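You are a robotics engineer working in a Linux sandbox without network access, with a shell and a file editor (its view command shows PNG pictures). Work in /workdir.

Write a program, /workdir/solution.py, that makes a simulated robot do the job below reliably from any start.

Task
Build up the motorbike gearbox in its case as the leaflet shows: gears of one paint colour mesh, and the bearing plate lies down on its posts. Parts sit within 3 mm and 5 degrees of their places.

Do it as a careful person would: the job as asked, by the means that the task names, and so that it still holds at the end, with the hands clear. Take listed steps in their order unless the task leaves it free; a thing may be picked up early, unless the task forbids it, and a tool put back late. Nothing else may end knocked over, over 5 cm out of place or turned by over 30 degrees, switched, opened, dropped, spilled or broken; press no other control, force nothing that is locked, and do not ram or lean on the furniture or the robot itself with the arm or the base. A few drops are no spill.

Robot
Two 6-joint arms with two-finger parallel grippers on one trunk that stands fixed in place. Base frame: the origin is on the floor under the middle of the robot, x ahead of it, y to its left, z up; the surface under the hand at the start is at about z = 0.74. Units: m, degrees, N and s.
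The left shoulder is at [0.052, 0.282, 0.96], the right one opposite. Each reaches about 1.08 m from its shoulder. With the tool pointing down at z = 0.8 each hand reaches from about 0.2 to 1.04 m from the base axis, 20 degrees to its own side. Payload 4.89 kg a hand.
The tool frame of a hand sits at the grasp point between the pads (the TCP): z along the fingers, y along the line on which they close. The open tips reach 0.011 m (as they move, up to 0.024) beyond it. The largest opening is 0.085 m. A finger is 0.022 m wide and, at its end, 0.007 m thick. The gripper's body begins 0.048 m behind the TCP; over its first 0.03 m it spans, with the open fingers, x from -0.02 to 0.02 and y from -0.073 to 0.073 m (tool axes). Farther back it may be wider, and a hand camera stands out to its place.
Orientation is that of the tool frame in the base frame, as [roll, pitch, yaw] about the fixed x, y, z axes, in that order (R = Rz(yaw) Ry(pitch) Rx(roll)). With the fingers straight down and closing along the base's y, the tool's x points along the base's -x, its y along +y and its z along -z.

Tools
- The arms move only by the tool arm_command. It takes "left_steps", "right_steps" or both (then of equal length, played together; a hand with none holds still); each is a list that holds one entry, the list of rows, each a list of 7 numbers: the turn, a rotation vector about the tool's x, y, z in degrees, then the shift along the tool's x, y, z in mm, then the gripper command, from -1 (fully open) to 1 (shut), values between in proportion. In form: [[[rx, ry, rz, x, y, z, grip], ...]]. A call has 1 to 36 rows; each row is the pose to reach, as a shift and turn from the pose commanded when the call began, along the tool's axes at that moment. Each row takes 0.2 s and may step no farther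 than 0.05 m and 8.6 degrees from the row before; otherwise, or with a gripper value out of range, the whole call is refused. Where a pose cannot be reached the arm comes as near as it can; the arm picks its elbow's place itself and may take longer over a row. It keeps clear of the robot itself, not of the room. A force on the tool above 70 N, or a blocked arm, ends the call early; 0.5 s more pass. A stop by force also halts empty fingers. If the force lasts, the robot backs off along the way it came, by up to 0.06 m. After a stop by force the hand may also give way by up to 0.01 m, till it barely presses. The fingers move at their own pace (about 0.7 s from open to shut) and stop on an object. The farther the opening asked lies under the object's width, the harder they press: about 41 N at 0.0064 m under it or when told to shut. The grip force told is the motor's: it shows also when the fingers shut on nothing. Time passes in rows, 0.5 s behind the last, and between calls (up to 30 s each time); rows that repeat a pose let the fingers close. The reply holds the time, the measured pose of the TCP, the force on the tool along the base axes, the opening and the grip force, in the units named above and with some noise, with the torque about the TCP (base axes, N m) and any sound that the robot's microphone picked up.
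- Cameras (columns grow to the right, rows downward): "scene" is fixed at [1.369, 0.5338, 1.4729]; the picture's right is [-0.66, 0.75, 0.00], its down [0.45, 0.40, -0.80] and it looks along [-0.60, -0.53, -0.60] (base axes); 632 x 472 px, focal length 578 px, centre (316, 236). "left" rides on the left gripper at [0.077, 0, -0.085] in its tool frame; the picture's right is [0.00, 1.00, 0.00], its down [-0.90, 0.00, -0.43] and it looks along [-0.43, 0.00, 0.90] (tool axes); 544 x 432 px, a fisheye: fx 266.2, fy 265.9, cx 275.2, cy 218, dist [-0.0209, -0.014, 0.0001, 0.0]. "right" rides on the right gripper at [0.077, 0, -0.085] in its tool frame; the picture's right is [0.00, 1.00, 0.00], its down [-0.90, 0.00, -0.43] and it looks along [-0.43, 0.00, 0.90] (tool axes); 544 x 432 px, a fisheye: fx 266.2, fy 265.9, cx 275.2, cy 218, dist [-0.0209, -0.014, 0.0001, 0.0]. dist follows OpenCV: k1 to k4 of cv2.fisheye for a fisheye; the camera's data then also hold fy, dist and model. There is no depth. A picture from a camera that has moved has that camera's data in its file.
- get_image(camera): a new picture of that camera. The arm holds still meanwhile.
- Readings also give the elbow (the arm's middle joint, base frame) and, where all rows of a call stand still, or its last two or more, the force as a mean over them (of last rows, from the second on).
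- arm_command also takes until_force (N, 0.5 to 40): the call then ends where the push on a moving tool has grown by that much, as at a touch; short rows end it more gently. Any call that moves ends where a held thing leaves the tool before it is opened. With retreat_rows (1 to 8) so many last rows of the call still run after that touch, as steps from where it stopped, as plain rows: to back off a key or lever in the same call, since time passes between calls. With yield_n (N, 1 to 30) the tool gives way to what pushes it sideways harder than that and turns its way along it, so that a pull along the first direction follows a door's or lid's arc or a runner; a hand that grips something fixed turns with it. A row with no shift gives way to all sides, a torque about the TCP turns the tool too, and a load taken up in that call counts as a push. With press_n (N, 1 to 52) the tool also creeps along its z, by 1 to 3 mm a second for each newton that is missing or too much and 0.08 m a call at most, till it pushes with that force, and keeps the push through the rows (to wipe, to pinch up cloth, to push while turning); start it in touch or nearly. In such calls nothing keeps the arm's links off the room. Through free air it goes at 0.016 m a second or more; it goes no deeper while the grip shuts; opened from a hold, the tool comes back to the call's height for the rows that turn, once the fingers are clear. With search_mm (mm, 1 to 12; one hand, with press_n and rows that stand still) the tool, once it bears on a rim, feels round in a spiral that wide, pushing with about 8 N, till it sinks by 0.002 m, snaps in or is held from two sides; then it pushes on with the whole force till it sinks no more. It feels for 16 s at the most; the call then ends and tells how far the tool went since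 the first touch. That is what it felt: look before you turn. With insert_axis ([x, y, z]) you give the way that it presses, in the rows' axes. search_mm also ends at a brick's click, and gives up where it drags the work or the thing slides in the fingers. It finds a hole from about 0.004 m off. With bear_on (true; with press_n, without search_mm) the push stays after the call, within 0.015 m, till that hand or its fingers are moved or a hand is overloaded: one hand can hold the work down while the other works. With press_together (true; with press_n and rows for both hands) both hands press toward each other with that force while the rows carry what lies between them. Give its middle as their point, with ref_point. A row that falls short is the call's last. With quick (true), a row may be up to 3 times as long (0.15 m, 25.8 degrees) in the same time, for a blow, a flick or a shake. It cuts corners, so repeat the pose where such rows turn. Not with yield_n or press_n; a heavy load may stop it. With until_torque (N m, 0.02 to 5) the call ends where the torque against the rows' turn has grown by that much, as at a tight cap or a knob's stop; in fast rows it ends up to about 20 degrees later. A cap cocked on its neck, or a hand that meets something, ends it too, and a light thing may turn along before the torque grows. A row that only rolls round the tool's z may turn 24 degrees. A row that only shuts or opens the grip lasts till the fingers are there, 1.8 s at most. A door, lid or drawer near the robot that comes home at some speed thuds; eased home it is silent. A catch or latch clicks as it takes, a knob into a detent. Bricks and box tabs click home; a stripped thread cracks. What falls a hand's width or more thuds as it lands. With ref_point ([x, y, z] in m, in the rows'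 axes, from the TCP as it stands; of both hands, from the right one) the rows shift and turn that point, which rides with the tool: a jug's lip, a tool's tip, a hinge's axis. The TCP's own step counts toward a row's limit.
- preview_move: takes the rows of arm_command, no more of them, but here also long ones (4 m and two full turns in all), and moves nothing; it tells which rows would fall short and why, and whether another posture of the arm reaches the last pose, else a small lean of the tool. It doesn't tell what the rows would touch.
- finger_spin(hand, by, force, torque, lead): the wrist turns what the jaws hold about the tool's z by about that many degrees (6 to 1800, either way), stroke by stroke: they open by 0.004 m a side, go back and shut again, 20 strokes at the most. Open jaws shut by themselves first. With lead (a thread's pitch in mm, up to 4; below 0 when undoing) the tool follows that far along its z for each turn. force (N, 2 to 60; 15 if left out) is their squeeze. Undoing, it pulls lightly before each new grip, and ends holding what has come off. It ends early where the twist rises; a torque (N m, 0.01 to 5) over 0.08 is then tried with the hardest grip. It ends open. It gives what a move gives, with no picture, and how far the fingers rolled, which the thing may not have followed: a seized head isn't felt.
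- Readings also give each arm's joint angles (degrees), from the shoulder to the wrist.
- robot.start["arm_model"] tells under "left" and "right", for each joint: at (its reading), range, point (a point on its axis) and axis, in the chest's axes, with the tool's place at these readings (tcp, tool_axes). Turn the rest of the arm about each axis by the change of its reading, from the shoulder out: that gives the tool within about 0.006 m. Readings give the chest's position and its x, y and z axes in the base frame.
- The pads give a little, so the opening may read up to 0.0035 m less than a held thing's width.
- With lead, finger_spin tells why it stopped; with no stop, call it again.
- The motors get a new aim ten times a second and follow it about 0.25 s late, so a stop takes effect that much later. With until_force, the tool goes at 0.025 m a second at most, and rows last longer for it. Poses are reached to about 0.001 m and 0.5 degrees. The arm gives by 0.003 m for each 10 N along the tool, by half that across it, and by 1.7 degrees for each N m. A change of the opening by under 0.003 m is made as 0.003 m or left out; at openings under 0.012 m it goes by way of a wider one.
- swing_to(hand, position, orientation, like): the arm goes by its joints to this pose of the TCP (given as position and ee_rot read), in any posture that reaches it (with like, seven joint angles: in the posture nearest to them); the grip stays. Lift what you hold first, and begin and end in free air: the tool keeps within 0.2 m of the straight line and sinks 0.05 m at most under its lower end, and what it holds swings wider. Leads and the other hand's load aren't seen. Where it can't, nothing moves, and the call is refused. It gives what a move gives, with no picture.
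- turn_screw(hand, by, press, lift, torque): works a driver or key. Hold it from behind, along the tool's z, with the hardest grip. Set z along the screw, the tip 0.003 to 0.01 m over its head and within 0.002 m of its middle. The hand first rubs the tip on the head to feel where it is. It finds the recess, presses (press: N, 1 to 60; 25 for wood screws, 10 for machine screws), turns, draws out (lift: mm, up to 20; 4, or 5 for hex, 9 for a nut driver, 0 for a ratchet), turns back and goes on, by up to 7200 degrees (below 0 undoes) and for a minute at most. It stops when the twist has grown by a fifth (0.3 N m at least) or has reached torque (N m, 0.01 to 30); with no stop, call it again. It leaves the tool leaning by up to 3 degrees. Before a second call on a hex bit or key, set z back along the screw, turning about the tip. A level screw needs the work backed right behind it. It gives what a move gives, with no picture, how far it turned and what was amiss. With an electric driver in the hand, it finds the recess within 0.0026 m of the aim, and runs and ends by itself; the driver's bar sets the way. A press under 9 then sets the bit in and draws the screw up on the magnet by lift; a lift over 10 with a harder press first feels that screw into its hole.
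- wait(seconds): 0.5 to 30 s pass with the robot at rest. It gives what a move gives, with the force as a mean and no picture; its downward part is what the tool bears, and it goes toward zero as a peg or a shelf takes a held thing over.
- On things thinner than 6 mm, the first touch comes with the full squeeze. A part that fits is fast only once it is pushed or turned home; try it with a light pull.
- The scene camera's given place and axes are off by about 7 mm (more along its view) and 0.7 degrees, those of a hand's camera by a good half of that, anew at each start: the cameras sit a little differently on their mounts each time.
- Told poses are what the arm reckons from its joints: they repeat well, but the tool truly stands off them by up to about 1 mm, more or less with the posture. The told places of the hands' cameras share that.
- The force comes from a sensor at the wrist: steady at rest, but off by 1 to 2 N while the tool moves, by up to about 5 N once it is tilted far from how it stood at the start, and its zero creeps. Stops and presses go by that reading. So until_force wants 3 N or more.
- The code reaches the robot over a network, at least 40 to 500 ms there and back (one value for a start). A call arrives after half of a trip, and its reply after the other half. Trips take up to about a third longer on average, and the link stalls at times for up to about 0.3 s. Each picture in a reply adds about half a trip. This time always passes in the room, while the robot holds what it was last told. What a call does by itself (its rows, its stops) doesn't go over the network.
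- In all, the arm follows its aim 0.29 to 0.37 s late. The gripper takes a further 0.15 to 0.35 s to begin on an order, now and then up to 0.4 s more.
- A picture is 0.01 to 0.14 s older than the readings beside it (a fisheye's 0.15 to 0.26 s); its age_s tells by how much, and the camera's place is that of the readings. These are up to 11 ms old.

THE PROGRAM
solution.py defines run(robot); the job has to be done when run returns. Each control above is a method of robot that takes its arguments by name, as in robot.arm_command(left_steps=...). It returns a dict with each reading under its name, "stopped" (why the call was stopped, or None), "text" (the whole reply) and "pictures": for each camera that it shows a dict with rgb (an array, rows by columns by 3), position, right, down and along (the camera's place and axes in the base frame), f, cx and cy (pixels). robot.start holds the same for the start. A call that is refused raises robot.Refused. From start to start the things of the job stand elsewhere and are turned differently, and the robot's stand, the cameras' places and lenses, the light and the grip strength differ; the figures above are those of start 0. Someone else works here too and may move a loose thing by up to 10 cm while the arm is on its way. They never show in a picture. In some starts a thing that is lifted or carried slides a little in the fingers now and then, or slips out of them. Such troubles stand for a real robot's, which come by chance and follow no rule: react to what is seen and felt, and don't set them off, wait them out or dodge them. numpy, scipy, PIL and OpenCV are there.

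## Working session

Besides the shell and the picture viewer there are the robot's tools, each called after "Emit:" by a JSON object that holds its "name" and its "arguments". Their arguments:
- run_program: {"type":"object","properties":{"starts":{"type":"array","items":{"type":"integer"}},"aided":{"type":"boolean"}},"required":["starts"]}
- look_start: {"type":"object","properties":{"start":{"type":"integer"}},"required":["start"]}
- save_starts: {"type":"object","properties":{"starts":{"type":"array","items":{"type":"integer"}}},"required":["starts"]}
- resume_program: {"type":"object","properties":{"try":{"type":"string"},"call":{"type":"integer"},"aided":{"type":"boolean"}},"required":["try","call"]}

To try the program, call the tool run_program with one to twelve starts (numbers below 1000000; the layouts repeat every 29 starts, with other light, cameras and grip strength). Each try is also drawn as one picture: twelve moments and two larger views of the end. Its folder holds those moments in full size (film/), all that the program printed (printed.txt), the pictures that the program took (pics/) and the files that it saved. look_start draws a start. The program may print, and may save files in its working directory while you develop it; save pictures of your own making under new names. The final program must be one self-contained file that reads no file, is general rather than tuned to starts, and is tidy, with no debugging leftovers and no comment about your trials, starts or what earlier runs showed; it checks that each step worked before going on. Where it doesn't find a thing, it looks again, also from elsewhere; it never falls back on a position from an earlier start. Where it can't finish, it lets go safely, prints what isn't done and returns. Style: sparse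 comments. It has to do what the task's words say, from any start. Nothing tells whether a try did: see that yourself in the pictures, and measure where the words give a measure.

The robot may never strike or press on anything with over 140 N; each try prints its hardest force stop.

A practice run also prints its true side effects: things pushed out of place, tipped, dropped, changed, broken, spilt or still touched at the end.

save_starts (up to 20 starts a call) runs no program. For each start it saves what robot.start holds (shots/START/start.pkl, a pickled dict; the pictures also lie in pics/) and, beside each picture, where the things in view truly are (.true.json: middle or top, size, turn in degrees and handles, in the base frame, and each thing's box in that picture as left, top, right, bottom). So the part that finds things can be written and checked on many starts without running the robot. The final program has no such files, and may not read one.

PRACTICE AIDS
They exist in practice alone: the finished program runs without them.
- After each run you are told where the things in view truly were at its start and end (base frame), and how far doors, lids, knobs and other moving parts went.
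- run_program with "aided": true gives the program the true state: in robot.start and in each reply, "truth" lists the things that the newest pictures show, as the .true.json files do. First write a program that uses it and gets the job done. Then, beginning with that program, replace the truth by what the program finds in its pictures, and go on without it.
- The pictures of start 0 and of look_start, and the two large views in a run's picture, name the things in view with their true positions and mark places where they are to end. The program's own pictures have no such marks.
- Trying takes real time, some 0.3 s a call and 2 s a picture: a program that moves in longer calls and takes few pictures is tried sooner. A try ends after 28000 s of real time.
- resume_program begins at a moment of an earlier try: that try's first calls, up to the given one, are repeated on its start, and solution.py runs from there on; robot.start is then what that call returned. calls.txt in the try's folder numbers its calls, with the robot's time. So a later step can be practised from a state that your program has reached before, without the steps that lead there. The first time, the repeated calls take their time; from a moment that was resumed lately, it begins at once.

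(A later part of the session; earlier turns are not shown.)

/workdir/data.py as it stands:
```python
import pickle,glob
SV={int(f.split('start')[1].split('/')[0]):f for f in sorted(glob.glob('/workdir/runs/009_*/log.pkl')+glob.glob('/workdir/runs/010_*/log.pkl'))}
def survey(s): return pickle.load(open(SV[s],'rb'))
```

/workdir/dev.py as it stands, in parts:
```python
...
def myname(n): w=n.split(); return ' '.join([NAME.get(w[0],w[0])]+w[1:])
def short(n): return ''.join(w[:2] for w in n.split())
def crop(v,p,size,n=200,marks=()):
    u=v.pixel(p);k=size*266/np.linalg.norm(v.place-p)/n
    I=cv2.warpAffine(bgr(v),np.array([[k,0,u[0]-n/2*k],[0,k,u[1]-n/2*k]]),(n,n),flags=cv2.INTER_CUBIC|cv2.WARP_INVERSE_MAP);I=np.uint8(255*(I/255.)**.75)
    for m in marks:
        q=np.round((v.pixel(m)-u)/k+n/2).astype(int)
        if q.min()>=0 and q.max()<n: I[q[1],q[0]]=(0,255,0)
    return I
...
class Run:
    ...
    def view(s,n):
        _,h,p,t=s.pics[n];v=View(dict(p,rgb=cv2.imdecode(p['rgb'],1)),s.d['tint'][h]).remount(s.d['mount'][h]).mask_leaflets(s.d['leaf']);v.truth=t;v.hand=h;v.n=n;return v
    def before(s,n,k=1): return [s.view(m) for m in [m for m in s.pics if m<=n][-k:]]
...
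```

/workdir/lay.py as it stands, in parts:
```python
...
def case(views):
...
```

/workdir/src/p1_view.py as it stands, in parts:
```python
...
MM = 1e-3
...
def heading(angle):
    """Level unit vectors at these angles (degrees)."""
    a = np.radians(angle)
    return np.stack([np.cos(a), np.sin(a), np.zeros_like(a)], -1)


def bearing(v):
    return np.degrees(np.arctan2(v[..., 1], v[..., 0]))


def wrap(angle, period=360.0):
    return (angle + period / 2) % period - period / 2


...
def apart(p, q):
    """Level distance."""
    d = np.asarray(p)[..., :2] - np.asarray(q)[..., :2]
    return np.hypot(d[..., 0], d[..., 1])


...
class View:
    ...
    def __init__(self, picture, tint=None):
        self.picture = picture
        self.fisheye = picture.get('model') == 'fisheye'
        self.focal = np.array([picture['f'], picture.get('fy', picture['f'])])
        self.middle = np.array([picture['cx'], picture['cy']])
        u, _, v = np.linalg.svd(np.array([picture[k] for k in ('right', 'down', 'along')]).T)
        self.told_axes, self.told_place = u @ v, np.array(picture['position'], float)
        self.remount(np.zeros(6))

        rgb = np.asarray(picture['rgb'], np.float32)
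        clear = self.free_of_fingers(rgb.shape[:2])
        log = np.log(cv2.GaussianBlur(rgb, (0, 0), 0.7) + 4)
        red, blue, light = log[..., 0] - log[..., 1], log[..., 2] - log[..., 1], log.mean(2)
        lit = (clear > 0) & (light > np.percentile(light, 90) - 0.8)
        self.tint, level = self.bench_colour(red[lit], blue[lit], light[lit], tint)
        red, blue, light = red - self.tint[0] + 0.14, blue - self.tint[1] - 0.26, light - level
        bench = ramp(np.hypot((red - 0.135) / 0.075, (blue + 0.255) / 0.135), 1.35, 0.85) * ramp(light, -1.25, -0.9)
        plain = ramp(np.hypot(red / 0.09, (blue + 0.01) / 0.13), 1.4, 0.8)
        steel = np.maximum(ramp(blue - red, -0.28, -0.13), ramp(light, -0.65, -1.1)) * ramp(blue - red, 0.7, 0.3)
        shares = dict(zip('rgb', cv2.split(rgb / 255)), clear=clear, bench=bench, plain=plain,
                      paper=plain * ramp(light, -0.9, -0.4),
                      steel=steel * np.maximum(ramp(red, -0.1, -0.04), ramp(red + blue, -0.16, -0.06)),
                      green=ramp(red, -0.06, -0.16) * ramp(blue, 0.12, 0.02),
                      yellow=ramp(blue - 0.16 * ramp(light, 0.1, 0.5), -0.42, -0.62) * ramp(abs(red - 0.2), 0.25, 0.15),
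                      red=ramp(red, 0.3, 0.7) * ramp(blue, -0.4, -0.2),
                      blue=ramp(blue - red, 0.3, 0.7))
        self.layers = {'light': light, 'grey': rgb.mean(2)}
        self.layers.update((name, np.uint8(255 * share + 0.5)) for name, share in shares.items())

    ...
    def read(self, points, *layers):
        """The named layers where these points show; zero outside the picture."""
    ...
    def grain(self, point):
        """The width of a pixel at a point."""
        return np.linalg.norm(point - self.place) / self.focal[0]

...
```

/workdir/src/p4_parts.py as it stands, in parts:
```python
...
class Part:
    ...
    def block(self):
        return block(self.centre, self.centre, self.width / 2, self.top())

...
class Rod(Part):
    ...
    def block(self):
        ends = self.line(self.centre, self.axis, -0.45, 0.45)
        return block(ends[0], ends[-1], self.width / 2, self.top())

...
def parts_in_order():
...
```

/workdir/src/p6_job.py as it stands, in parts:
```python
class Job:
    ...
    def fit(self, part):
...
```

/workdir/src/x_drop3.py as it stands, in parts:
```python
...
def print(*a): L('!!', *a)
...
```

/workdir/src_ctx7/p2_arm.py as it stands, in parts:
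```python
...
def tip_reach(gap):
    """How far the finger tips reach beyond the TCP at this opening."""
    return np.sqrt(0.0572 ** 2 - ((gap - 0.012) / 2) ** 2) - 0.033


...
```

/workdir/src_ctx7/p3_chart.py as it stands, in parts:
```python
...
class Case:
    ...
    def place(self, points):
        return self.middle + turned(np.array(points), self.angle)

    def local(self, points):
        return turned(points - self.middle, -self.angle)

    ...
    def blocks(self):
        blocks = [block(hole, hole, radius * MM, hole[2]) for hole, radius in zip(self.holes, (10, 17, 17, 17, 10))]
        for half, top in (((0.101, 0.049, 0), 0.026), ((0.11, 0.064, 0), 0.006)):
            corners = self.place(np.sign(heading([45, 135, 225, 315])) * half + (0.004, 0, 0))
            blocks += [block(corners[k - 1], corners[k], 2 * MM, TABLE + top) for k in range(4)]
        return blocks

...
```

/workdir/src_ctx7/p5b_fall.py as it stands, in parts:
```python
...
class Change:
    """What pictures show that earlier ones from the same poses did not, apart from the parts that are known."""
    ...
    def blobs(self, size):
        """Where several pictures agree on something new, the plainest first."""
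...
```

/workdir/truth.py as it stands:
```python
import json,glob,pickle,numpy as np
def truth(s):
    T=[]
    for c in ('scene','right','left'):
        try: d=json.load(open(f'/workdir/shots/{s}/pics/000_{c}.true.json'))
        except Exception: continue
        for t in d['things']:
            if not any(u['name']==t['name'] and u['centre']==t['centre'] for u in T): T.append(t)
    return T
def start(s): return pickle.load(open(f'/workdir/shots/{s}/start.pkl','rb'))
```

Emit:
{"name": "run_program", "arguments": {"starts": [141,142,143,145,146,147,151], "aided": true}}

```text
start 141: the program ran to its end; ended at 2485 s after 1003 calls; force stops 0; side effects: none; picture: runs/037_start141/film.png
truly, at the start (base frame, m): input shaft middle [0.775, 0.079, 0.795], turned 92.0 degrees; output shaft middle [0.83, 0.081, 0.795], turned 92.0 degrees; selector drum middle [0.785, 0.154, 0.789], turned -118.0 degrees; first input gear middle [0.795, -0.229, 0.746], turned -28.0 degrees; first output gear middle [0.742, -0.306, 0.746], turned -149.0 degrees; second input gear middle [0.935, -0.104, 0.746], turned 135.0 degrees; second output gear middle [0.619, -0.198, 0.746], turned 101.0 degrees; third input gear middle [0.649, 0.002, 0.746], turned -119.0 degrees; third output gear middle [0.965, 0.004, 0.746], turned 79.0 degrees; fourth input gear middle [0.886, -0.342, 0.746], turned 150.0 degrees; fourth output gear middle [0.862, -0.248, 0.746], turned -160.0 degrees; thrust collar middle [0.989, 0.151, 0.745], turned -48.0 degrees; case dowel middle [0.679, -0.112, 0.753], turned -96.0 degrees; thrust collar middle [0.642, 0.132, 0.745], turned 79.0 degrees; case dowel middle [0.706, 0.186, 0.753], turned 174.0 degrees; bearing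 plate middle [0.887, 0.253, 0.745], turned 75.0 degrees
truly, at the end (base frame, m):

start 142: the program ran to its end; ended at 2583 s after 1323 calls; force stops 2, the hardest at 81 N; side effects: none; picture: runs/037_start142/film.png
truly, at the start (base frame, m): input shaft middle [0.776, -0.052, 0.795], turned -93.0 degrees; output shaft middle [0.721, -0.049, 0.795], turned -93.0 degrees; selector drum middle [0.872, -0.127, 0.789], turned -159.0 degrees; first input gear middle [0.474, 0.15, 0.746], turned -153.0 degrees; first output gear middle [0.472, 0.333, 0.746], turned 5.0 degrees; second input gear middle [0.765, 0.322, 0.746], turned 80.0 degrees; second output gear middle [0.847, 0.289, 0.746], turned -89.0 degrees; third input gear middle [0.794, 0.019, 0.746], turned -6.0 degrees; third output gear middle [0.639, 0.302, 0.746], turned -55.0 degrees; fourth input gear middle [0.806, 0.083, 0.746], turned 168.0 degrees; fourth output gear middle [0.83, 0.173, 0.746], turned 129.0 degrees; thrust collar middle [0.567, 0.034, 0.745], turned 153.0 degrees; case dowel middle [0.774, 0.166, 0.753], turned -175.0 degrees; thrust collar middle [0.571, 0.136, 0.745], turned 43.0 degrees; case dowel middle [0.751, 0.059, 0.759], turned -54.0 degrees; bearing plate middle [0.659, -0.187, 0.745], turned 65.0 degrees
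truly, at the end (base frame, m): input shaft middle [0.695, 0.128, 0.801], turned 10.0 degrees; output shaft middle [0.693, 0.087, 0.801], turned -93.0 degrees; selector drum middle [0.872, -0.127, 0.789], turned -159.0 degrees; first input gear middle [0.664, 0.035, 0.758], turned 44.0 degrees; first output gear middle [0.693, 0.087, 0.783], turned -1.0 degrees; second input gear middle [0.663, 0.069, 0.758], turned 15.0 degrees; second output gear middle [0.562, 0.189, 0.746], turned -161.0 degrees; third input gear middle [0.794, 0.019, 0.746], turned -6.0 degrees; third output gear middle [0.513, 0.093, 0.746], turned 107.0 degrees; fourth input gear middle [0.854, 0.045, 0.746], turned 167.0 degrees; fourth output gear middle [0.83, 0.173, 0.746], turned 129.0 degrees; thrust collar middle [0.567, 0.034, 0.745], turned 153.0 degrees; case dowel middle [0.774, 0.166, 0.753], turned -175.0 degrees; thrust collar middle [0.722, 0.109, 0.757], turned 105.0 degrees; case dowel middle [0.751, 0.059, 0.759], turned -54.0 degrees; bearing plate middle [0.659, -0.187, 0.745], turned 65.0 degrees

start 143: the program ran to its end; ended at 2058 s after 1054 calls; force stops 0; side effects: none; picture: runs/037_start143/film.png
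truly, at the start (base frame, m): input shaft middle [0.625, 0.165, 0.795], turned 91.0 degrees; output shaft middle [0.68, 0.166, 0.795], turned 91.0 degrees; selector drum middle [0.604, 0.079, 0.789], turned -26.0 degrees; first input gear middle [0.859, 0.025, 0.746], turned -93.0 degrees; first output gear middle [0.678, -0.236, 0.746], turned -66.0 degrees; second input gear middle [0.582, -0.119, 0.746], turned 43.0 degrees; second output gear middle [0.494, -0.245, 0.746], turned 110.0 degrees; third input gear middle [0.583, -0.011, 0.746], turned -109.0 degrees; third output gear middle [0.99, -0.135, 0.746], turned 3.0 degrees; fourth input gear middle [0.588, -0.222, 0.746], turned -32.0 degrees; fourth output gear middle [0.827, -0.197, 0.746], turned -77.0 degrees; thrust collar middle [1.012, -0.238, 0.745], turned 54.0 degrees; case dowel middle [0.874, -0.024, 0.753], turned -116.0 degrees; thrust collar middle [0.839, -0.101, 0.745], turned -100.0 degrees; case dowel middle [0.812, -0.032, 0.753], turned -18.0 degrees; bearing plate middle [0.671, 0.303, 0.745], turned -131.0 degrees
truly, at the end (base frame, m): input shaft middle [0.711, -0.015, 0.801], turned 23.0 degrees; output shaft middle [0.71, 0.026, 0.801], turned 97.0 degrees; selector drum middle [0.604, 0.079, 0.789], turned -26.0 degrees; first input gear middle [0.711, -0.015, 0.783], turned -31.0 degrees; first output gear middle [0.71, 0.026, 0.783], turned -61.0 degrees; second input gear middle [0.582, -0.119, 0.746], turned 43.0 degrees; second output gear middle [0.532, -0.28, 0.746], turned 110.0 degrees; third input gear middle [0.683, 0.062, 0.758], turned -51.0 degrees; third output gear middle [0.832, -0.16, 0.746], turned 8.0 degrees; fourth input gear middle [0.682, -0.189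, 0.746], turned -35.0 degrees; fourth output gear middle [0.739, -0.076, 0.769], turned -109.0 degrees; thrust collar middle [0.741, -0.16, 0.745], turned 60.0 degrees; case dowel middle [0.831, -0.039, 0.753], turned -121.0 degrees; thrust collar middle [0.732, 0.083, 0.757], turned 8.0 degrees; case dowel middle [0.685, 0.017, 0.757], turned 162.0 degrees; bearing plate middle [0.671, 0.303, 0.745], turned -131.0 degrees

start 145: the program ran to its end; ended at 2312 s after 1113 calls; force stops 0; side effects: none; picture: runs/037_start145/film.png
truly, at the start (base frame, m): input shaft middle [0.61, 0.133, 0.795], turned 82.0 degrees; output shaft middle [0.664, 0.125, 0.795], turned 82.0 degrees; selector drum middle [0.921, 0.174, 0.789], turned -124.0 degrees; first input gear middle [0.545, -0.251, 0.746], turned -178.0 degrees; first output gear middle [0.925, -0.139, 0.746], turned 167.0 degrees; second input gear middle [0.697, -0.306, 0.746], turned 141.0 degrees; second output gear middle [0.588, -0.018, 0.746], turned -135.0 degrees; third input gear middle [0.476, -0.354, 0.746], turned -78.0 degrees; third output gear middle [0.58, -0.141, 0.746], turned 57.0 degrees; fourth input gear middle [0.879, 0.021, 0.746], turned 153.0 degrees; fourth output gear middle [0.754, -0.227, 0.746], turned 151.0 degrees; thrust collar middle [0.777, -0.027, 0.745], turned -24.0 degrees; case dowel middle [0.865, -0.056, 0.753], turned 180.0 degrees; thrust collar middle [0.802, -0.088, 0.745], turned -178.0 degrees; case dowel middle [0.784, -0.143, 0.753], turned -119.0 degrees; bearing plate middle [0.782, 0.272, 0.745], turned 20.0 degrees
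truly, at the end (base frame, m):

start 146: the program ran to its end; ended at 2428 s after 1192 calls; force stops 0; side effects: none; picture: runs/037_start146/film.png
truly, at the start (base frame, m): input shaft middle [0.783, -0.182, 0.795], turned -79.0 degrees; output shaft middle [0.729, -0.192, 0.795], turned -79.0 degrees; selector drum middle [0.75, -0.328, 0.789], turned 114.0 degrees; first input gear middle [0.501, -0.102, 0.746], turned 35.0 degrees; first output gear middle [0.563, 0.152, 0.746], turned 174.0 degrees; second input gear middle [0.536, -0.039, 0.746], turned -58.0 degrees; second output gear middle [0.879, 0.022, 0.746], turned 42.0 degrees; third input gear middle [0.868, 0.276, 0.746], turned 128.0 degrees; third output gear middle [0.614, -0.057, 0.746], turned -164.0 degrees; fourth input gear middle [0.74, 0.25, 0.746], turned -44.0 degrees; fourth output gear middle [0.527, 0.262, 0.746], turned 34.0 degrees; thrust collar middle [0.863, -0.177, 0.745], turned -70.0 degrees; case dowel middle [0.558, -0.291, 0.753], turned -124.0 degrees; thrust collar middle [0.872, -0.051, 0.745], turned 146.0 degrees; case dowel middle [0.619, 0.044, 0.753], turned -25.0 degrees; bearing plate middle [0.781, -0.265, 0.745], turned 6.0 degrees
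truly, at the end (base frame, m): input shaft middle [0.741, -0.011, 0.801], turned 36.0 degrees; output shaft middle [0.746, -0.052, 0.801], turned -77.0 degrees; selector drum middle [0.75, -0.328, 0.789], turned 114.0 degrees; first input gear middle [0.741, -0.011, 0.783], turned 41.0 degrees; first output gear middle [0.746, -0.052, 0.783], turned 164.0 degrees; second input gear middle [0.653, 0.007, 0.746], turned 20.0 degrees; second output gear middle [0.532, 0.044, 0.746], turned -136.0 degrees; third input gear middle [0.805, 0.16, 0.746], turned 98.0 degrees; third output gear middle [0.606, 0.005, 0.746], turned 109.0 degrees; fourth input gear middle [0.562, -0.135, 0.746], turned 109.0 degrees; fourth output gear middle [0.775, -0.076, 0.764], turned -61.0 degrees; thrust collar middle [0.863, -0.177, 0.745], turned -70.0 degrees; case dowel middle [0.626, -0.078, 0.745], turned -8.0 degrees; thrust collar middle [0.623, 0.103, 0.745], turned 37.0 degrees; case dowel middle [0.564, -0.047, 0.745], turned 90.0 degrees; bearing plate middle [0.781, -0.265, 0.745], turned 6.0 degrees

start 147: the program ran to its end; ended at 2447 s after 1081 calls; force stops 0; side effects: none; picture: runs/037_start147/film.png
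truly, at the start (base frame, m): input shaft middle [0.691, 0.037, 0.795], turned 88.0 degrees; output shaft middle [0.746, 0.034, 0.795], turned 88.0 degrees; selector drum middle [0.924, -0.06, 0.789], turned -129.0 degrees; first input gear middle [0.954, -0.215, 0.746], turned -31.0 degrees; first output gear middle [0.727, -0.42, 0.746], turned -5.0 degrees; second input gear middle [0.765, -0.327, 0.746], turned -162.0 degrees; second output gear middle [0.632, -0.407, 0.746], turned 71.0 degrees; third input gear middle [0.673, -0.335, 0.746], turned -117.0 degrees; third output gear middle [0.907, -0.438, 0.746], turned -128.0 degrees; fourth input gear middle [0.655, -0.15, 0.746], turned 143.0 degrees; fourth output gear middle [0.653, -0.244, 0.746], turned 119.0 degrees; thrust collar middle [0.899, -0.255, 0.745], turned -134.0 degrees; case dowel middle [0.71, -0.142, 0.753], turned -58.0 degrees; thrust collar middle [0.719, -0.272, 0.745], turned -17.0 degrees; case dowel middle [0.657, -0.081, 0.753], turned -11.0 degrees; bearing plate middle [0.823, 0.174, 0.745], turned 152.0 degrees
truly, at the end (base frame, m):

start 151: the program ran to its end; ended at 1840 s after 900 calls; force stops 0; side effects: none; picture: runs/037_start151/film.png
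truly, at the start (base frame, m): input shaft middle [0.632, 0.097, 0.795], turned 91.0 degrees; output shaft middle [0.687, 0.098, 0.795], turned 91.0 degrees; selector drum middle [0.579, 0.025, 0.789], turned -154.0 degrees; first input gear middle [0.948, -0.153, 0.746], turned 136.0 degrees; first output gear middle [0.766, -0.337, 0.746], turned -78.0 degrees; second input gear middle [0.871, -0.161, 0.746], turned 142.0 degrees; second output gear middle [0.58, -0.222, 0.746], turned 77.0 degrees; third input gear middle [0.642, -0.324, 0.746], turned -44.0 degrees; third output gear middle [0.891, -0.232, 0.746], turned -66.0 degrees; fourth input gear middle [0.605, -0.136, 0.746], turned 21.0 degrees; fourth output gear middle [0.988, -0.248, 0.746], turned 8.0 degrees; thrust collar middle [0.789, -0.249, 0.745], turned 35.0 degrees; case dowel middle [0.691, 0.153, 0.753], turned -161.0 degrees; thrust collar middle [0.856, -0.034, 0.745], turned 107.0 degrees; case dowel middle [0.63, -0.036, 0.753], turned -42.0 degrees; bearing plate middle [0.628, 0.25, 0.745], turned 88.0 degrees
truly, at the end (base frame, m):
```

```bash
cd /workdir; for s in 141 142 143 145 146 147 151; do echo == $s; grep -E "RESULT|Stopped|harness" runs/037_start$s/dbg.txt | cut -c1-110 | sed 's/ [0-9]*s / /; s/RESULT//; s/  */ /g'; done; grep -h "70 N\|above" runs/037_start142/dbg.txt | cut -c1-200
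```

```text
== 141
272 OK 2 thrust collar [-20.1 24.9 23. ] 90
394 MISSING 1 case dowel [ 51.4 -15.7 17. ] 90
477 OK 1 case dowel [ 51.4 -15.7 17. ] 90
549 OK 1 red input gear [-437.4 -60.1 19. ] 90
611 OK 0 white input gear [ 78.4 192.4 6. ] 180
684 OK 1 yellow output gear [33.3 74.8 17. ] 150
876 MISSING 3 blue output gear [-167.4 -86.1 6. ] 0
898 OK 0 blue input gear [-260.5 -113.2 6. ] 0
972 OK 1 thrust collar [-35.2 149.5 11. ] 90
1002 OK 0 selector drum [231.8 4.4 49. ] 0
== 142
546 NO 7 thrust collar [11.8 27.7 17. ] 0
942 NO 7 white input gear [ 84.9 -25.3 18. ] 0
962 OK 0 yellow output gear [ -59.1 -136.5 6. ] 0
1030 OK 1 red output gear [-28.8 -33.6 27. ] 155
1040 !! harness the fingers did not get the blue input gear
1321 MISSING 6 yellow input gear [ 55.1 -28.9 18. ] 0
== 143
358 MISSING 3 case dowel [27.2 25.4 17. ] 90
701 MISSING 6 thrust collar [ 91.7 -23.7 17. ] 0
950 MISSING 4 red input gear [72.3 25.9 18. ] 180
1025 OK 1 blue output gear [-67.5 -25.6 29. ] 141
== 145
195 OK 1 case dowel [35.9 12.3 45. ] 0
336 OK 2 yellow output gear [-29.7 145. 6. ] 180
744 NO 7 yellow input gear [-236.2 -23.2 6. ] 0
819 OK 1 case dowel [110.8 129. 13. ] 0
899 OK 1 thrust collar [ 47.8 -83.1 5. ] 0
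1020 OK 2 blue output gear [-153.4 -74.4 6. ] 0
1040 OK 0 red output gear [-80. 105.3 6. ] 0
1112 OK 1 thrust collar [ 47.8 -83.1 5. ] 0
== 146
227 OK 1 thrust collar [ 46.5 125.6 5. ] 0
303 OK 1 yellow output gear [-12.4 -72.6 18. ] 32
322 OK 0 red output gear [ -35.5 -133.6 6. ] 180
443 OK 2 case dowel [ -73. -116.8 13. ] 0
453 !! harness the red input gear slipped out of the fingers
532 OK 1 blue input gear [137.8 -7.1 16. ] 149
552 OK 0 yellow input gear [-32.8 -86.6 6. ] 0
786 MISSING 4 blue output gear [61.8 26.6 24. ] 21
1186 NO 7 case dowel [-61.6 -32.5 17. ] 90
== 147
183 OK 0 red output gear [-79.2 84.8 9. ] 171
202 OK 0 blue output gear [-35.4 90.3 6. ] 180
271 OK 1 red input gear [-38.2 33. 25. ] 152
296 OK 0 case dowel [ 94.1 154.7 5. ] 90
709 NO 7 yellow input gear [-76. 28.9 18. ] 180
747 OK 0 case dowel [-21.9 26.9 17. ] 90
817 OK 1 thrust collar [-121.1 63.4 5. ] 0
847 OK 1 blue input gear [ 9.5 91.8 6. ] 180
1079 OK 4 selector drum [ 102.2 -129.3 49. ] 0
== 151
219 OK 1 case dowel [39.2 94.6 13. ] 0
228 !! harness the yellow input gear slipped out of the fingers
308 OK 1 case dowel [-95.4 21.5 31. ] 90
391 OK 1 red output gear [ 79.4 -34.3 45. ] 92
411 OK 0 yellow output gear [-145.7 148.6 6. ] 0
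480 OK 1 thrust collar [-177.2 -59.8 5. ] 0
570 OK 1 blue input gear [-60.3 121.8 6. ] 0
579 !! harness the red input gear slipped out of the fingers
875 MISSING 5 thrust collar [ 36.3 -131.4 5. ] 0
899 OK 0 selector drum [101.2 144.3 49. ] 0
```

```bash
cd /workdir && cat > d.sh <<'E'
# d.sh RUN a b : compact log
awk -v a=$2 -v b=$3 '$1>=a && $1<=b' /workdir/runs/$1/dbg.txt | grep -v "fit .* 0\.[01][0-9] \[" | sed -E 's/ [0-9]+s / /; s/\.[0-9]( |\])/\1/g; s/\. / /g; s/(thrust |case |selector |input |output | yaw .*|the |stopped in row )//g; s/  */ /g' | cut -c1-${4:-130}
E
sh d.sh 037_start142 150 330; echo; sh d.sh 037_start142 560 800 | head -30; grep -n "stopped" runs/037_start142/all.txt | grep -v "as was asked" | cut -c1-250
```

```text
152 took right [571 135 767 -90 0 ] gap 23 hold [-0 -0 22]
153 DROP collar [ 2 16 0 ]
202 fit collar 0.81 [725 110 761] [0.33, 0.28, 0] true[-2 -1 -4] tilt 0
211 !! fingers did not get collar
253 fit collar 0.84 [725 110 761] [0.32, 0.33, 0.89] true[-2 -1 -4] tilt 0
260 !! fingers did not get collar
301 fit collar 0.83 [725 110 760] [0.27, 0.01, 0.96] true[-2 -1 -3] tilt 0
308 dragged [10 31 20] [11 31 73]

604 fit white gear 0.51 [656 69 759] [-0.08, 0.07, 0.99] true[ 4 -25 -1] tilt 0
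610 !! fingers did not get white gear
652 fit white gear 0.31 [659 50 766 ] [-0.72, 0.03, 0] true[ 5 -11 -8 ] tilt 0
656 !! fingers met something on their way to white gear
698 fit white gear 0.44 [659 62 769 ] [-0.87, 0.06, 0.48] true[ 6 -23 -11 ] tilt 0
705 !! fingers did not get white gear
746 fit white gear 0.27 [659 50 766] [-0.71, 0.03, 0] true[ 5 -11 -8] tilt 0
753 !! fingers did not get white gear
794 fit white gear 0.32 [659 51 766] [-0.7, 0.03, 0.71] true[ 5 -12 -8] tilt 0
794:1236 r 1 [0. 0. 0. 0. 0. 0. 1.] -> [665.4  50.4 831.6] [-177.7, 0.2, -157.4] [3.0, -14.9, 6.1] 0.0525 stopped in row 1 (right hand): the force on the tool passed its limit at 81 N (the readings are from after the
796:1238 r 5 [ -2.9  -0.    0.   11.9 -10.6   2.4   1. ] until_force=20 -> [673.1  32.7 836.2] [-177.6, 0.2, -158.6] [-2.2, -8.1, 2.9] 0.0129 stopped in row 1 (right hand): the force on the tool passed its limit at 74 N (the readings are from after t
```

```bash
cd /workdir && cat mont.py; cat > t21.py <<'E'
from dev import *
def drops(run):
    D=open('runs/%s/dbg.txt'%run).read().split('\n');out=[];cur=None
    for l in D:
        if 'DROP' in l: cur=dict(n=int(l.split()[0]),name=l.split('DROP ')[1].split(' [')[0],fits=[]);out.append(cur)
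        if cur and '  fit ' in l and int(l.split()[0]) not in cur['fits'] and 'res' not in cur: cur['fits'].append(int(l.split()[0]))
        if 'RESULT' in l: cur['res']=' '.join(l.split()[3:5]);cur['end']=int(l.split()[0])
    return out
if __name__=='__main__':
    rows=[]
    for run,n,uvz in [('142',202,(11.8,27.7,17)),('142',604,(84.9,-25.3,18)),('141',330,(51.4,-15.7,17)),('143',250,(27.2,25.4,17)),('147',360,(-76,28.9,18))]:
        R=Run('037_start'+run);p=R.case.place(np.array(uvz)*MM)
        V=sorted(R.before(n,22),key=lambda v:v.grain(p)+(v.read(p[None],'clear')[0]<.5))[:7]
        rows.append(np.hstack([crop(v,p,.09,170) for v in V]))
    cv2.imwrite('v/a.png',np.vstack(rows))
E
rm -f v/a.png; python3 t21.py
```

```text
import sys,cv2,numpy as np
def mont(files,out,cols=2,scale=1.0,labels=True):
    ims=[cv2.imread(f) if isinstance(f,str) else f for f in files]
    ims=[cv2.resize(i,None,fx=scale,fy=scale,interpolation=cv2.INTER_AREA if scale<1 else cv2.INTER_CUBIC) for i in ims]
    h=max(i.shape[0] for i in ims); w=max(i.shape[1] for i in ims)
    rows=(len(ims)+cols-1)//cols
    M=np.zeros((rows*h,cols*w,3),np.uint8)
    for k,i in enumerate(ims):
        r,c=divmod(k,cols); M[r*h:r*h+i.shape[0],c*w:c*w+i.shape[1]]=i
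        if labels and isinstance(files[k],str): cv2.putText(M,files[k][-34:],(c*w+3,r*h+14),0,0.45,(0,255,0),1)
    cv2.imwrite(out,M)
if __name__=='__main__':
    mont(sys.argv[4:],sys.argv[1],int(sys.argv[2]),float(sys.argv[3]))
```

View /workdir/v/a.png

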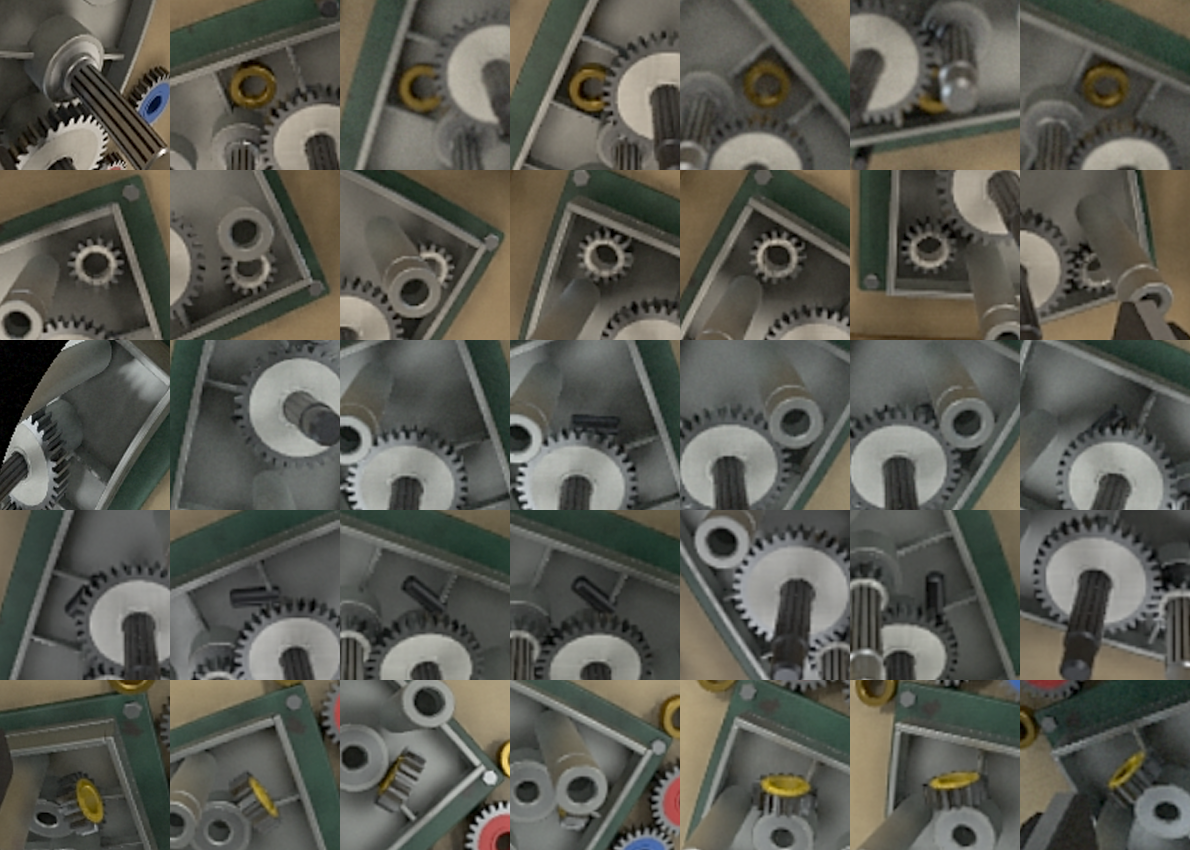

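```bash
cd /workdir && cat > t22.py <<'E'
from t21 import *
import re
for d in sorted(glob.glob('runs/'+sys.argv[1]+'*')):
    run=d[5:];R=Run(run);D=open(d+'/dbg.txt').read().split('\n');A={int(l.split()[0]):l for l in open(d+'/all.txt')}
    def tr(n,name,near,after):
        for m in ([m for m in R.pics if m>n] if after else [m for m in R.pics if m<n][::-1]):
            T=[t for t in R.pics[m][3] if myname(t['name'])==name and apart(t['centre'],near)<.06]
            if T: t=min(T,key=lambda t:apart(t['centre'],near));return np.r_[R.case.local(np.array(t['centre']))*1e3,t['tilt']].round().astype(int).tolist()
            if abs(m-n)>60: return None
    for l in D:
        if 'DROP' in l: name=l.split('DROP ')[1].split(' [')[0]
        if 'dragged' in l:
            n=int(l.split()[0]);a,b=[np.array(x.split(),float) for x in re.findall(r'\[([^\]]*)\]',l)];p=R.case.place(a*MM)
            print(run[-3:],n,short(name),a.round().astype(int).tolist(),'hand',(b-a)[:2].round().tolist(),'tip %.0f'%(b[2]-54.3),tr(n,name,p,0),tr(n,name,p,1),re.findall(r'\[[^\]]*\]',A[n-1])[3],'STOP'*('stopped' in A[n-1]))
E
python3 t22.py 037
```

```text
141 352 cado [52, -38, 18] hand [14.0, 5.0] tip 24 [51, -16, 17, 90] [51, -16, 17, 90] [0.9, -0.5, 0.4] 
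141 793 blouge [68, 28, 17] hand [16.0, -0.0] tip 31 None None [0.4, -0.8, -0.8] 
142 308 thco [10, 31, 20] hand [1.0, 1.0] tip 19 [12, 29, 17, 0] [12, 29, 17, 0] [-0.3, -1.0, 4.8] 
142 451 thco [10, 32, 21] hand [-0.0, -0.0] tip 21 [12, 29, 17, 0] [12, 28, 17, 0] [1.5, -0.5, 2.6] 
142 546 thco [10, 31, 20] hand [-16.0, -1.0] tip 25 [12, 28, 17, 0] [12, 28, 17, 0] [0.6, -0.9, 0.3] 
142 801 whinge [73, -31, 27] hand [-0.0, -0.0] tip 26 [85, -25, 18, 0] [85, -25, 18, 0] [1.3, -0.9, 0.4] 
142 849 whinge [62, -33, 30] hand [-1.0, 0.0] tip 30 [85, -25, 18, 0] [85, -25, 18, 0] [0.6, -0.2, 0.4] 
142 1239 yeinge [55, -33, 20] hand [34.0, 16.0] tip 71 [55, -29, 18, 0] [55, -29, 18, 0] [-2.2, -8.1, 2.9] STOP
143 529 thco [64, -32, 19] hand [15.0, 6.0] tip 19 [65, -30, 17, 0] [79, -25, 17, 0] [0.1, -0.9, 4.0] 
143 776 reinge [83, 30, 18] hand [-15.0, -7.0] tip 31 [79, 28, 24, 157] [77, 28, 24, 157] [-7.8, 6.0, 4.0] 
143 826 reinge [82, 29, 18] hand [-16.0, -0.0] tip 31 [77, 28, 24, 157] [72, 26, 18, 180] [0.1, 0.8, -0.2] 
145 404 yeinge [-75, 30, 18] hand [16.0, -0.0] tip 21 None None [-1.5, -3.9, 5.9] 
145 503 yeinge [-74, 30, 21] hand [15.0, -0.0] tip 22 None None [-1.2, -3.3, 6.5] 
145 553 yeinge [-74, 30, 19] hand [16.0, -0.0] tip 22 None None [-0.4, -4.1, 6.0] 
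145 647 yeinge [-70, 29, 26] hand [0.0, -0.0] tip 26 None None [0.6, -0.7, 1.6] 
146 614 blouge [81, 28, 18] hand [-16.0, 0.0] tip 32 [75, 28, 24, 22] [61, 28, 24, 22] [-1.5, -2.4, 3.6] 
146 663 blouge [70, 26, 18] hand [15.0, 6.0] tip 32 [61, 28, 24, 22] [62, 27, 24, 21] [-0.8, 0.1, 0.5] 
146 951 cado [-73, -31, 17] hand [-6.0, 6.0] tip 20 [-78, -33, 17, 90] [-80, -30, 17, 90] [-2.3, 0.0, 3.1] STOP
146 1091 cado [-74, -29, 17] hand [14.0, -6.0] tip 19 [-78, -30, 17, 90] [-72, -29, 17, 90] [1.4, 4.9, 4.3] 
147 514 yeinge [-66, 28, 28] hand [-16.0, -0.0] tip 42 [-68, 29, 29, 90] [-74, 29, 18, 180] [0.2, -1.1, 2.7] 
147 563 yeinge [-71, 28, 18] hand [15.0, 6.0] tip 22 [-74, 29, 18, 180] None [-0.6, -2.8, 4.8] 
147 660 yeinge [-68, 26, 20] hand [-15.0, 6.0] tip 21 None [-76, 29, 18, 180] [1.5, 2.0, 4.6] 
147 709 yeinge [-73, 29, 17] hand [16.0, -1.0] tip 21 [-76, 29, 18, 180] [-67, 29, 18, 180] [-1.7, -4.3, 5.6] 
151 694 thco [80, 25, 20] hand [-15.0, 7.0] tip 30 None None [0.6, 1.2, -0.7] 
151 833 thco [80, 25, 19] hand [-15.0, 6.0] tip 30 None None [0.1, 1.4, -0.1] 
```

```bash
cd /workdir && sh d.sh 037_start141 690 880 | head -24; echo;  sh d.sh 037_start145 345 520 | head -14; echo; sh d.sh 037_start151 585 760 | head -16
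```

```text
693 took right [ 861 -247 765 0 0 ] gap 41 hold [-0 0 20 ]
694 DROP blue gear [66 13 0 ]
744 fit blue gear 0.47 [759 -8 757] [0.03, 0.03, 1] true[ 102 -239 -11] tilt 0
744 fit blue gear 0.43 [760 -9 758] [0.02, -0.02, 1] true[ 102 -238 -12] tilt 0
744 !! blue gear lies where fingers cannot get at it
785 fit blue gear 0.45 [755 -8 757] [0.01, -0.0, 1] true[ 106 -239 -11] tilt 0
785 fit blue gear 0.41 [760 -9 758] [0.05, -0.01, 1] true[ 101 -238 -12] tilt 0
793 dragged [68 28 17] [84 27 85]
835 fit blue gear 0.46 [763 -14 759] [-0.01, 0.11, 0.99] true[ 98 -233 -13] tilt 0
835 !! blue gear lies where fingers cannot get at it
876 fit blue gear 0.43 [762 -15 761] [-0.03, 0.13, 0.99] true[ 99 -232 -15] tilt 0
876 RESULT MISSING 3 blue gear [-167 -86 6 ] 0
880 inspect blue gear 0.99 [ 886 -342 746 ] [0.0, 0.0, 1] true[-0 0 -0 ] tilt 0

345 took right [ 697 -306 766 -0 0 ] gap 33 hold [ 0 -0 21 ]
346 DROP yellow gear [-21 30 0 ]
396 fit yellow gear 0.51 [ 655 -140 757] [0.02, -0.05, 1] true[ 41 -165 -11] tilt 0
404 dragged [-74 30 17] [-58 30 75]
446 fit yellow gear 0.65 [ 660 -133 765] [0.13, -0.96, 0.26] true[ 36 -172 -19] tilt 0
454 !! fingers did not get yellow gear
495 fit yellow gear 0.64 [ 655 -140 760] [-0.02, -0.09, 1] true[ 41 -165 -14] tilt 0
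503 dragged [-74 30 20] [-59 30 75]

587 took right [856 -32 767 30 0 ] gap 23 hold [ 0 0 22]
588 DROP collar [94 42 0 ]
638 fit collar 0.75 [698 6 760 ] [0.16, 0.05, 0.99] true[157 -40 -15 ] tilt 0
647 !! fingers did not get collar
689 fit collar 0.74 [698 6 759] [-0.01, -0.17, 0.98] true[157 -40 -14] tilt 0
694 dragged [80 24 19] [65 31 83]
736 fit collar 0.77 [699 6 759] [0.13, -0.15, 0.98] true[156 -40 -14] tilt 0
736 !! collar lies where fingers cannot get at it
```

```bash
cd /workdir && cat > t23.py <<'E'
from t21 import *
import re
for d in sorted(glob.glob('runs/'+sys.argv[1]+'*')):
    run=d[5:];R=Run(run);D=open(d+'/dbg.txt').read().split('\n');A={int(l.split()[0]):l for l in open(d+'/all.txt')}
    def tr(n,name,near):
        for m in [m for m in R.pics if m<n][::-1]:
            T=[t for t in R.pics[m][3] if myname(t['name'])==name and apart(t['centre'],near)<.06]
            if T: t=min(T,key=lambda t:apart(t['centre'],near));return np.r_[R.case.local(np.array(t['centre']))*1e3,t['tilt']].round().astype(int).tolist()
            if abs(m-n)>60: return None
    name=None
    for l in D:
        if 'DROP' in l: name=l.split('DROP ')[1].split(' [')[0]
        if 'RESULT' in l: name=None
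        if name and ('did not get' in l or 'met some' in l):
            n=int(l.split()[0]);m=n-1 if 'met' in l else max(k for k in A if k<n and '[0. 0. 0. 0. 0. 0. 1.]' in A[k])
            g=re.findall(r'\[([^\]]*)\]',A[m]);p=np.array(g[1].split(),float)*MM;ax=Rotation.from_euler('xyz',eval(g[2]),degrees=True).as_matrix();gap=float(A[m].split('] ')[-1].split()[0]);tip=p+ax[:,2]*tip_reach(gap)
            print(run[-3:],n,short(name),'MET'*('met' in l),'tip',(R.case.local(tip)*1e3).round().astype(int).tolist(),'close %.0f lean %.0f gap %.0f'%(wrap(bearing(ax[:,1])-R.case.angle,180),np.degrees(np.arccos(-ax[2,2])),gap*1e3),tr(n,name,tip),'F%.0f'%np.linalg.norm(eval(g[3])),'LIFTSTOP'*('stopped' in A[m+1]))
E
python3 t23.py 037
```

```text
141 218 thco  tip [-23, 16, 37] close 87 lean 15 gap 0 [-26, 16, 23, 90] F7 
142 211 thco  tip [12, 28, 32] close 28 lean 45 gap 0 [12, 29, 17, 0] F2 
142 260 thco  tip [9, 33, 31] close 19 lean 0 gap 0 [12, 29, 17, 0] F1 
142 355 thco  tip [10, 34, 25] close 18 lean 0 gap 0 [12, 29, 17, 0] F5 
142 405 thco  tip [12, 29, 30] close 29 lean 30 gap 0 [12, 29, 17, 0] F2 
142 499 thco  tip [12, 29, 30] close 22 lean 30 gap 0 [12, 28, 17, 0] F2 
142 610 whinge  tip [56, -34, 28] close 5 lean 45 gap 0 [80, -30, 18, 0] F0 
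142 656 whinge MET tip [73, -31, 45] close 15 lean 0 gap 41 [85, -25, 18, 0] F2 
142 705 whinge  tip [64, -38, 29] close 14 lean 0 gap 0 [85, -25, 18, 0] F1 
142 753 whinge  tip [74, -31, 25] close 15 lean 0 gap 0 [85, -25, 18, 0] F1 
142 896 whinge  tip [63, -38, 29] close 13 lean 0 gap 0 [85, -25, 18, 0] F1 
142 942 whinge MET tip [73, -37, 44] close 2 lean 0 gap 39 [85, -25, 18, 0] F2 
142 1107 yeinge  tip [53, -31, 40] close 27 lean 45 gap 0 [61, -33, 36, 25] F2 
143 436 thco  tip [60, -26, 30] close 34 lean 30 gap 0 [65, -30, 17, 0] F1 
143 483 thco MET tip [64, -32, 31] close 13 lean 30 gap 36 [65, -30, 17, 0] F2 
143 578 thco  tip [77, -32, 22] close 3 lean 0 gap 0 [79, -25, 17, 0] F5 
145 454 yeinge  tip [-67, 30, 24] close -3 lean 0 gap 0 None F5 
145 602 yeinge  tip [-70, 31, 29] close 7 lean 0 gap 0 None F1 
145 695 yeinge  tip [-71, 30, 28] close 8 lean 0 gap 0 None F0 
145 744 yeinge  tip [-71, 31, 30] close 4 lean 0 gap 0 None F2 
145 967 blouge  tip [68, -26, 27] close 6 lean 15 gap 0 None F12 
146 392 cado MET tip [-33, -27, 35] close 72 lean 15 gap 16 [-33, -27, 17, 90] F1 
146 858 cado  tip [-74, -26, 25] close -21 lean 15 gap 0 [-80, -34, 17, 90] F4 
146 904 cado MET tip [-70, -25, 30] close -22 lean 30 gap 22 [-78, -33, 17, 90] F3 
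146 997 cado MET tip [-75, -26, 27] close -27 lean 15 gap 16 [-80, -30, 17, 90] F5 
146 1045 cado  tip [-73, -21, 30] close -26 lean 45 gap 0 [-80, -30, 17, 90] F5 
146 1139 cado  tip [-67, -26, 25] close -16 lean 15 gap 0 [-72, -29, 17, 90] F5 
147 365 yeinge  tip [-63, 16, 35] close -20 lean 30 gap 13 [-60, 24, 29, 90] F8 LIFTSTOP
147 416 yeinge  tip [-65, 30, 19] close -3 lean 1 gap 12 [-58, 30, 29, 90] F16 LIFTSTOP
147 466 yeinge  tip [-66, 23, 32] close 8 lean 30 gap 12 [-65, 29, 29, 90] F5 LIFTSTOP
147 612 yeinge  tip [-67, 30, 26] close -1 lean 0 gap 0 [-74, 29, 18, 180] F1 
151 647 thco  tip [80, 22, 31] close -14 lean 30 gap 0 None F0 
151 786 thco  tip [79, 22, 32] close -14 lean 30 gap 0 None F0 
```

```bash
cd /workdir; nproc; cat > t24.py <<'E'
from t21 import *
from multiprocessing import Pool
import copy
def cases(pat):
    out=[]
    for d in sorted(glob.glob('runs/'+pat+'*')):
        for dr in drops(d[5:]):
            for n in dr['fits'][:1]+dr['fits'][3:4]: out.append((d[5:],n,dr['name'],dr['n']))
    return out
def setup(run,n,name,n0):
    R=Run(run);first=[m for m in R.pics][:R.n0];pairs=[]
    for m in [m for m in R.pics if max(n0,n-46)<m<=n]:
        e=min(first,key=lambda k:np.linalg.norm(np.subtract(R.pics[k][2]['position'],R.pics[m][2]['position'])))
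        if np.linalg.norm(np.subtract(R.pics[e][2]['position'],R.pics[m][2]['position']))<.006: pairs.append((R.view(m),R.view(e)))
    T=[]
    for m in [m for m in R.pics if m<=n][::-1]:
        for t in R.pics[m][3]:
            nm=myname(t['name']);same=[u for u in T if u['name']==t['name']]
            if nm==name and m<=max(n0,n-46): continue
            if len(same)<(2 if nm in('thrust collar','case dowel') else 1) and all(apart(u['centre'],t['centre'])>.003 for u in same): T.append(t)
    P=parts_in_order();part=[p for p in P if p.name==name][0];known=[];mine=[]
    old=[t for m in R.pics if m<n0 for t in R.pics[m][3] if myname(t['name'])==name]
    for t in T:
        p=copy.copy([p for p in P if p.name==myname(t['name'])][0]);p.centre=np.array(t['centre'])
        if p.name=='bearing plate': p.axis=heading(t['yaw']+90)
        if p.name==name and all(apart(t['centre'],o['centre'])>.003 for o in old): mine.append(t)
        else: known.append(p.block())
    S=[np.array(t['centre']) for m in first for t in R.pics[m][3] if 'shaft' in t['name']]
    known+=[block(c,c,.007,.844) for c in np.unique(S,axis=0)]
    return R,part,Change(pairs,R.case,R.case.blocks(),known),(mine+[None])[0]
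def one(c):
    R,part,ch,t=setup(*c)
    if t is None: return None
    B=ch.blobs(part.width)[:5];tc=np.array(t['centre']);k=[i for i,b in enumerate(B) if apart(b,tc)<.03];t0=time.process_time()
    s='%s %4d %-6s %-15s %3d'%(c[0][-3:],c[1],short(part.name),(R.case.local(tc)*1e3).round().astype(int).tolist(),min(t['tilt'],180-t['tilt']))
    if not k: return s+' no blob'
    l,p,a=ch.fit(part,B[k[0]])
    return s+' b%d %.2f %s %.0f  %.0fs'%(k[0],l,((R.case.local(p)-R.case.local(tc))*1e3).round().astype(int).tolist(),np.degrees(np.arccos(a[2])),time.process_time()-t0)
if __name__=='__main__':
    with Pool(6) as p: print('\n'.join(x for x in p.map(one,cases(sys.argv[1]),1) if x))
E
OMP_NUM_THREADS=1 timeout 570 python3 t24.py 037
```

```text
2multiprocessing.pool.RemoteTraceback: 
"""
Traceback (most recent call last):
  File "/workdir/t24.py", line 32, in one
    R,part,ch,t=setup(*c)
                ~~~~~^^^^
  File "/workdir/t24.py", line 24, in setup
    p=copy.copy([p for p in P if p.name==myname(t['name'])][0]);p.centre=np.array(t['centre'])
                ~~~~~~~~~~~~~~~~~~~~~~~~~~~~~~~~~~~~~~~~~~~^^^
IndexError: list index out of range
"""

The above exception was the direct cause of the following exception:

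Traceback (most recent call last):
  File "/workdir/t24.py", line 40, in <module>
    with Pool(6) as p: print('\n'.join(x for x in p.map(one,cases(sys.argv[1]),1) if x))
                                                  ~~~~~^^^^^^^^^^^^^^^^^^^^^^^^^^
IndexError: list index out of range
```

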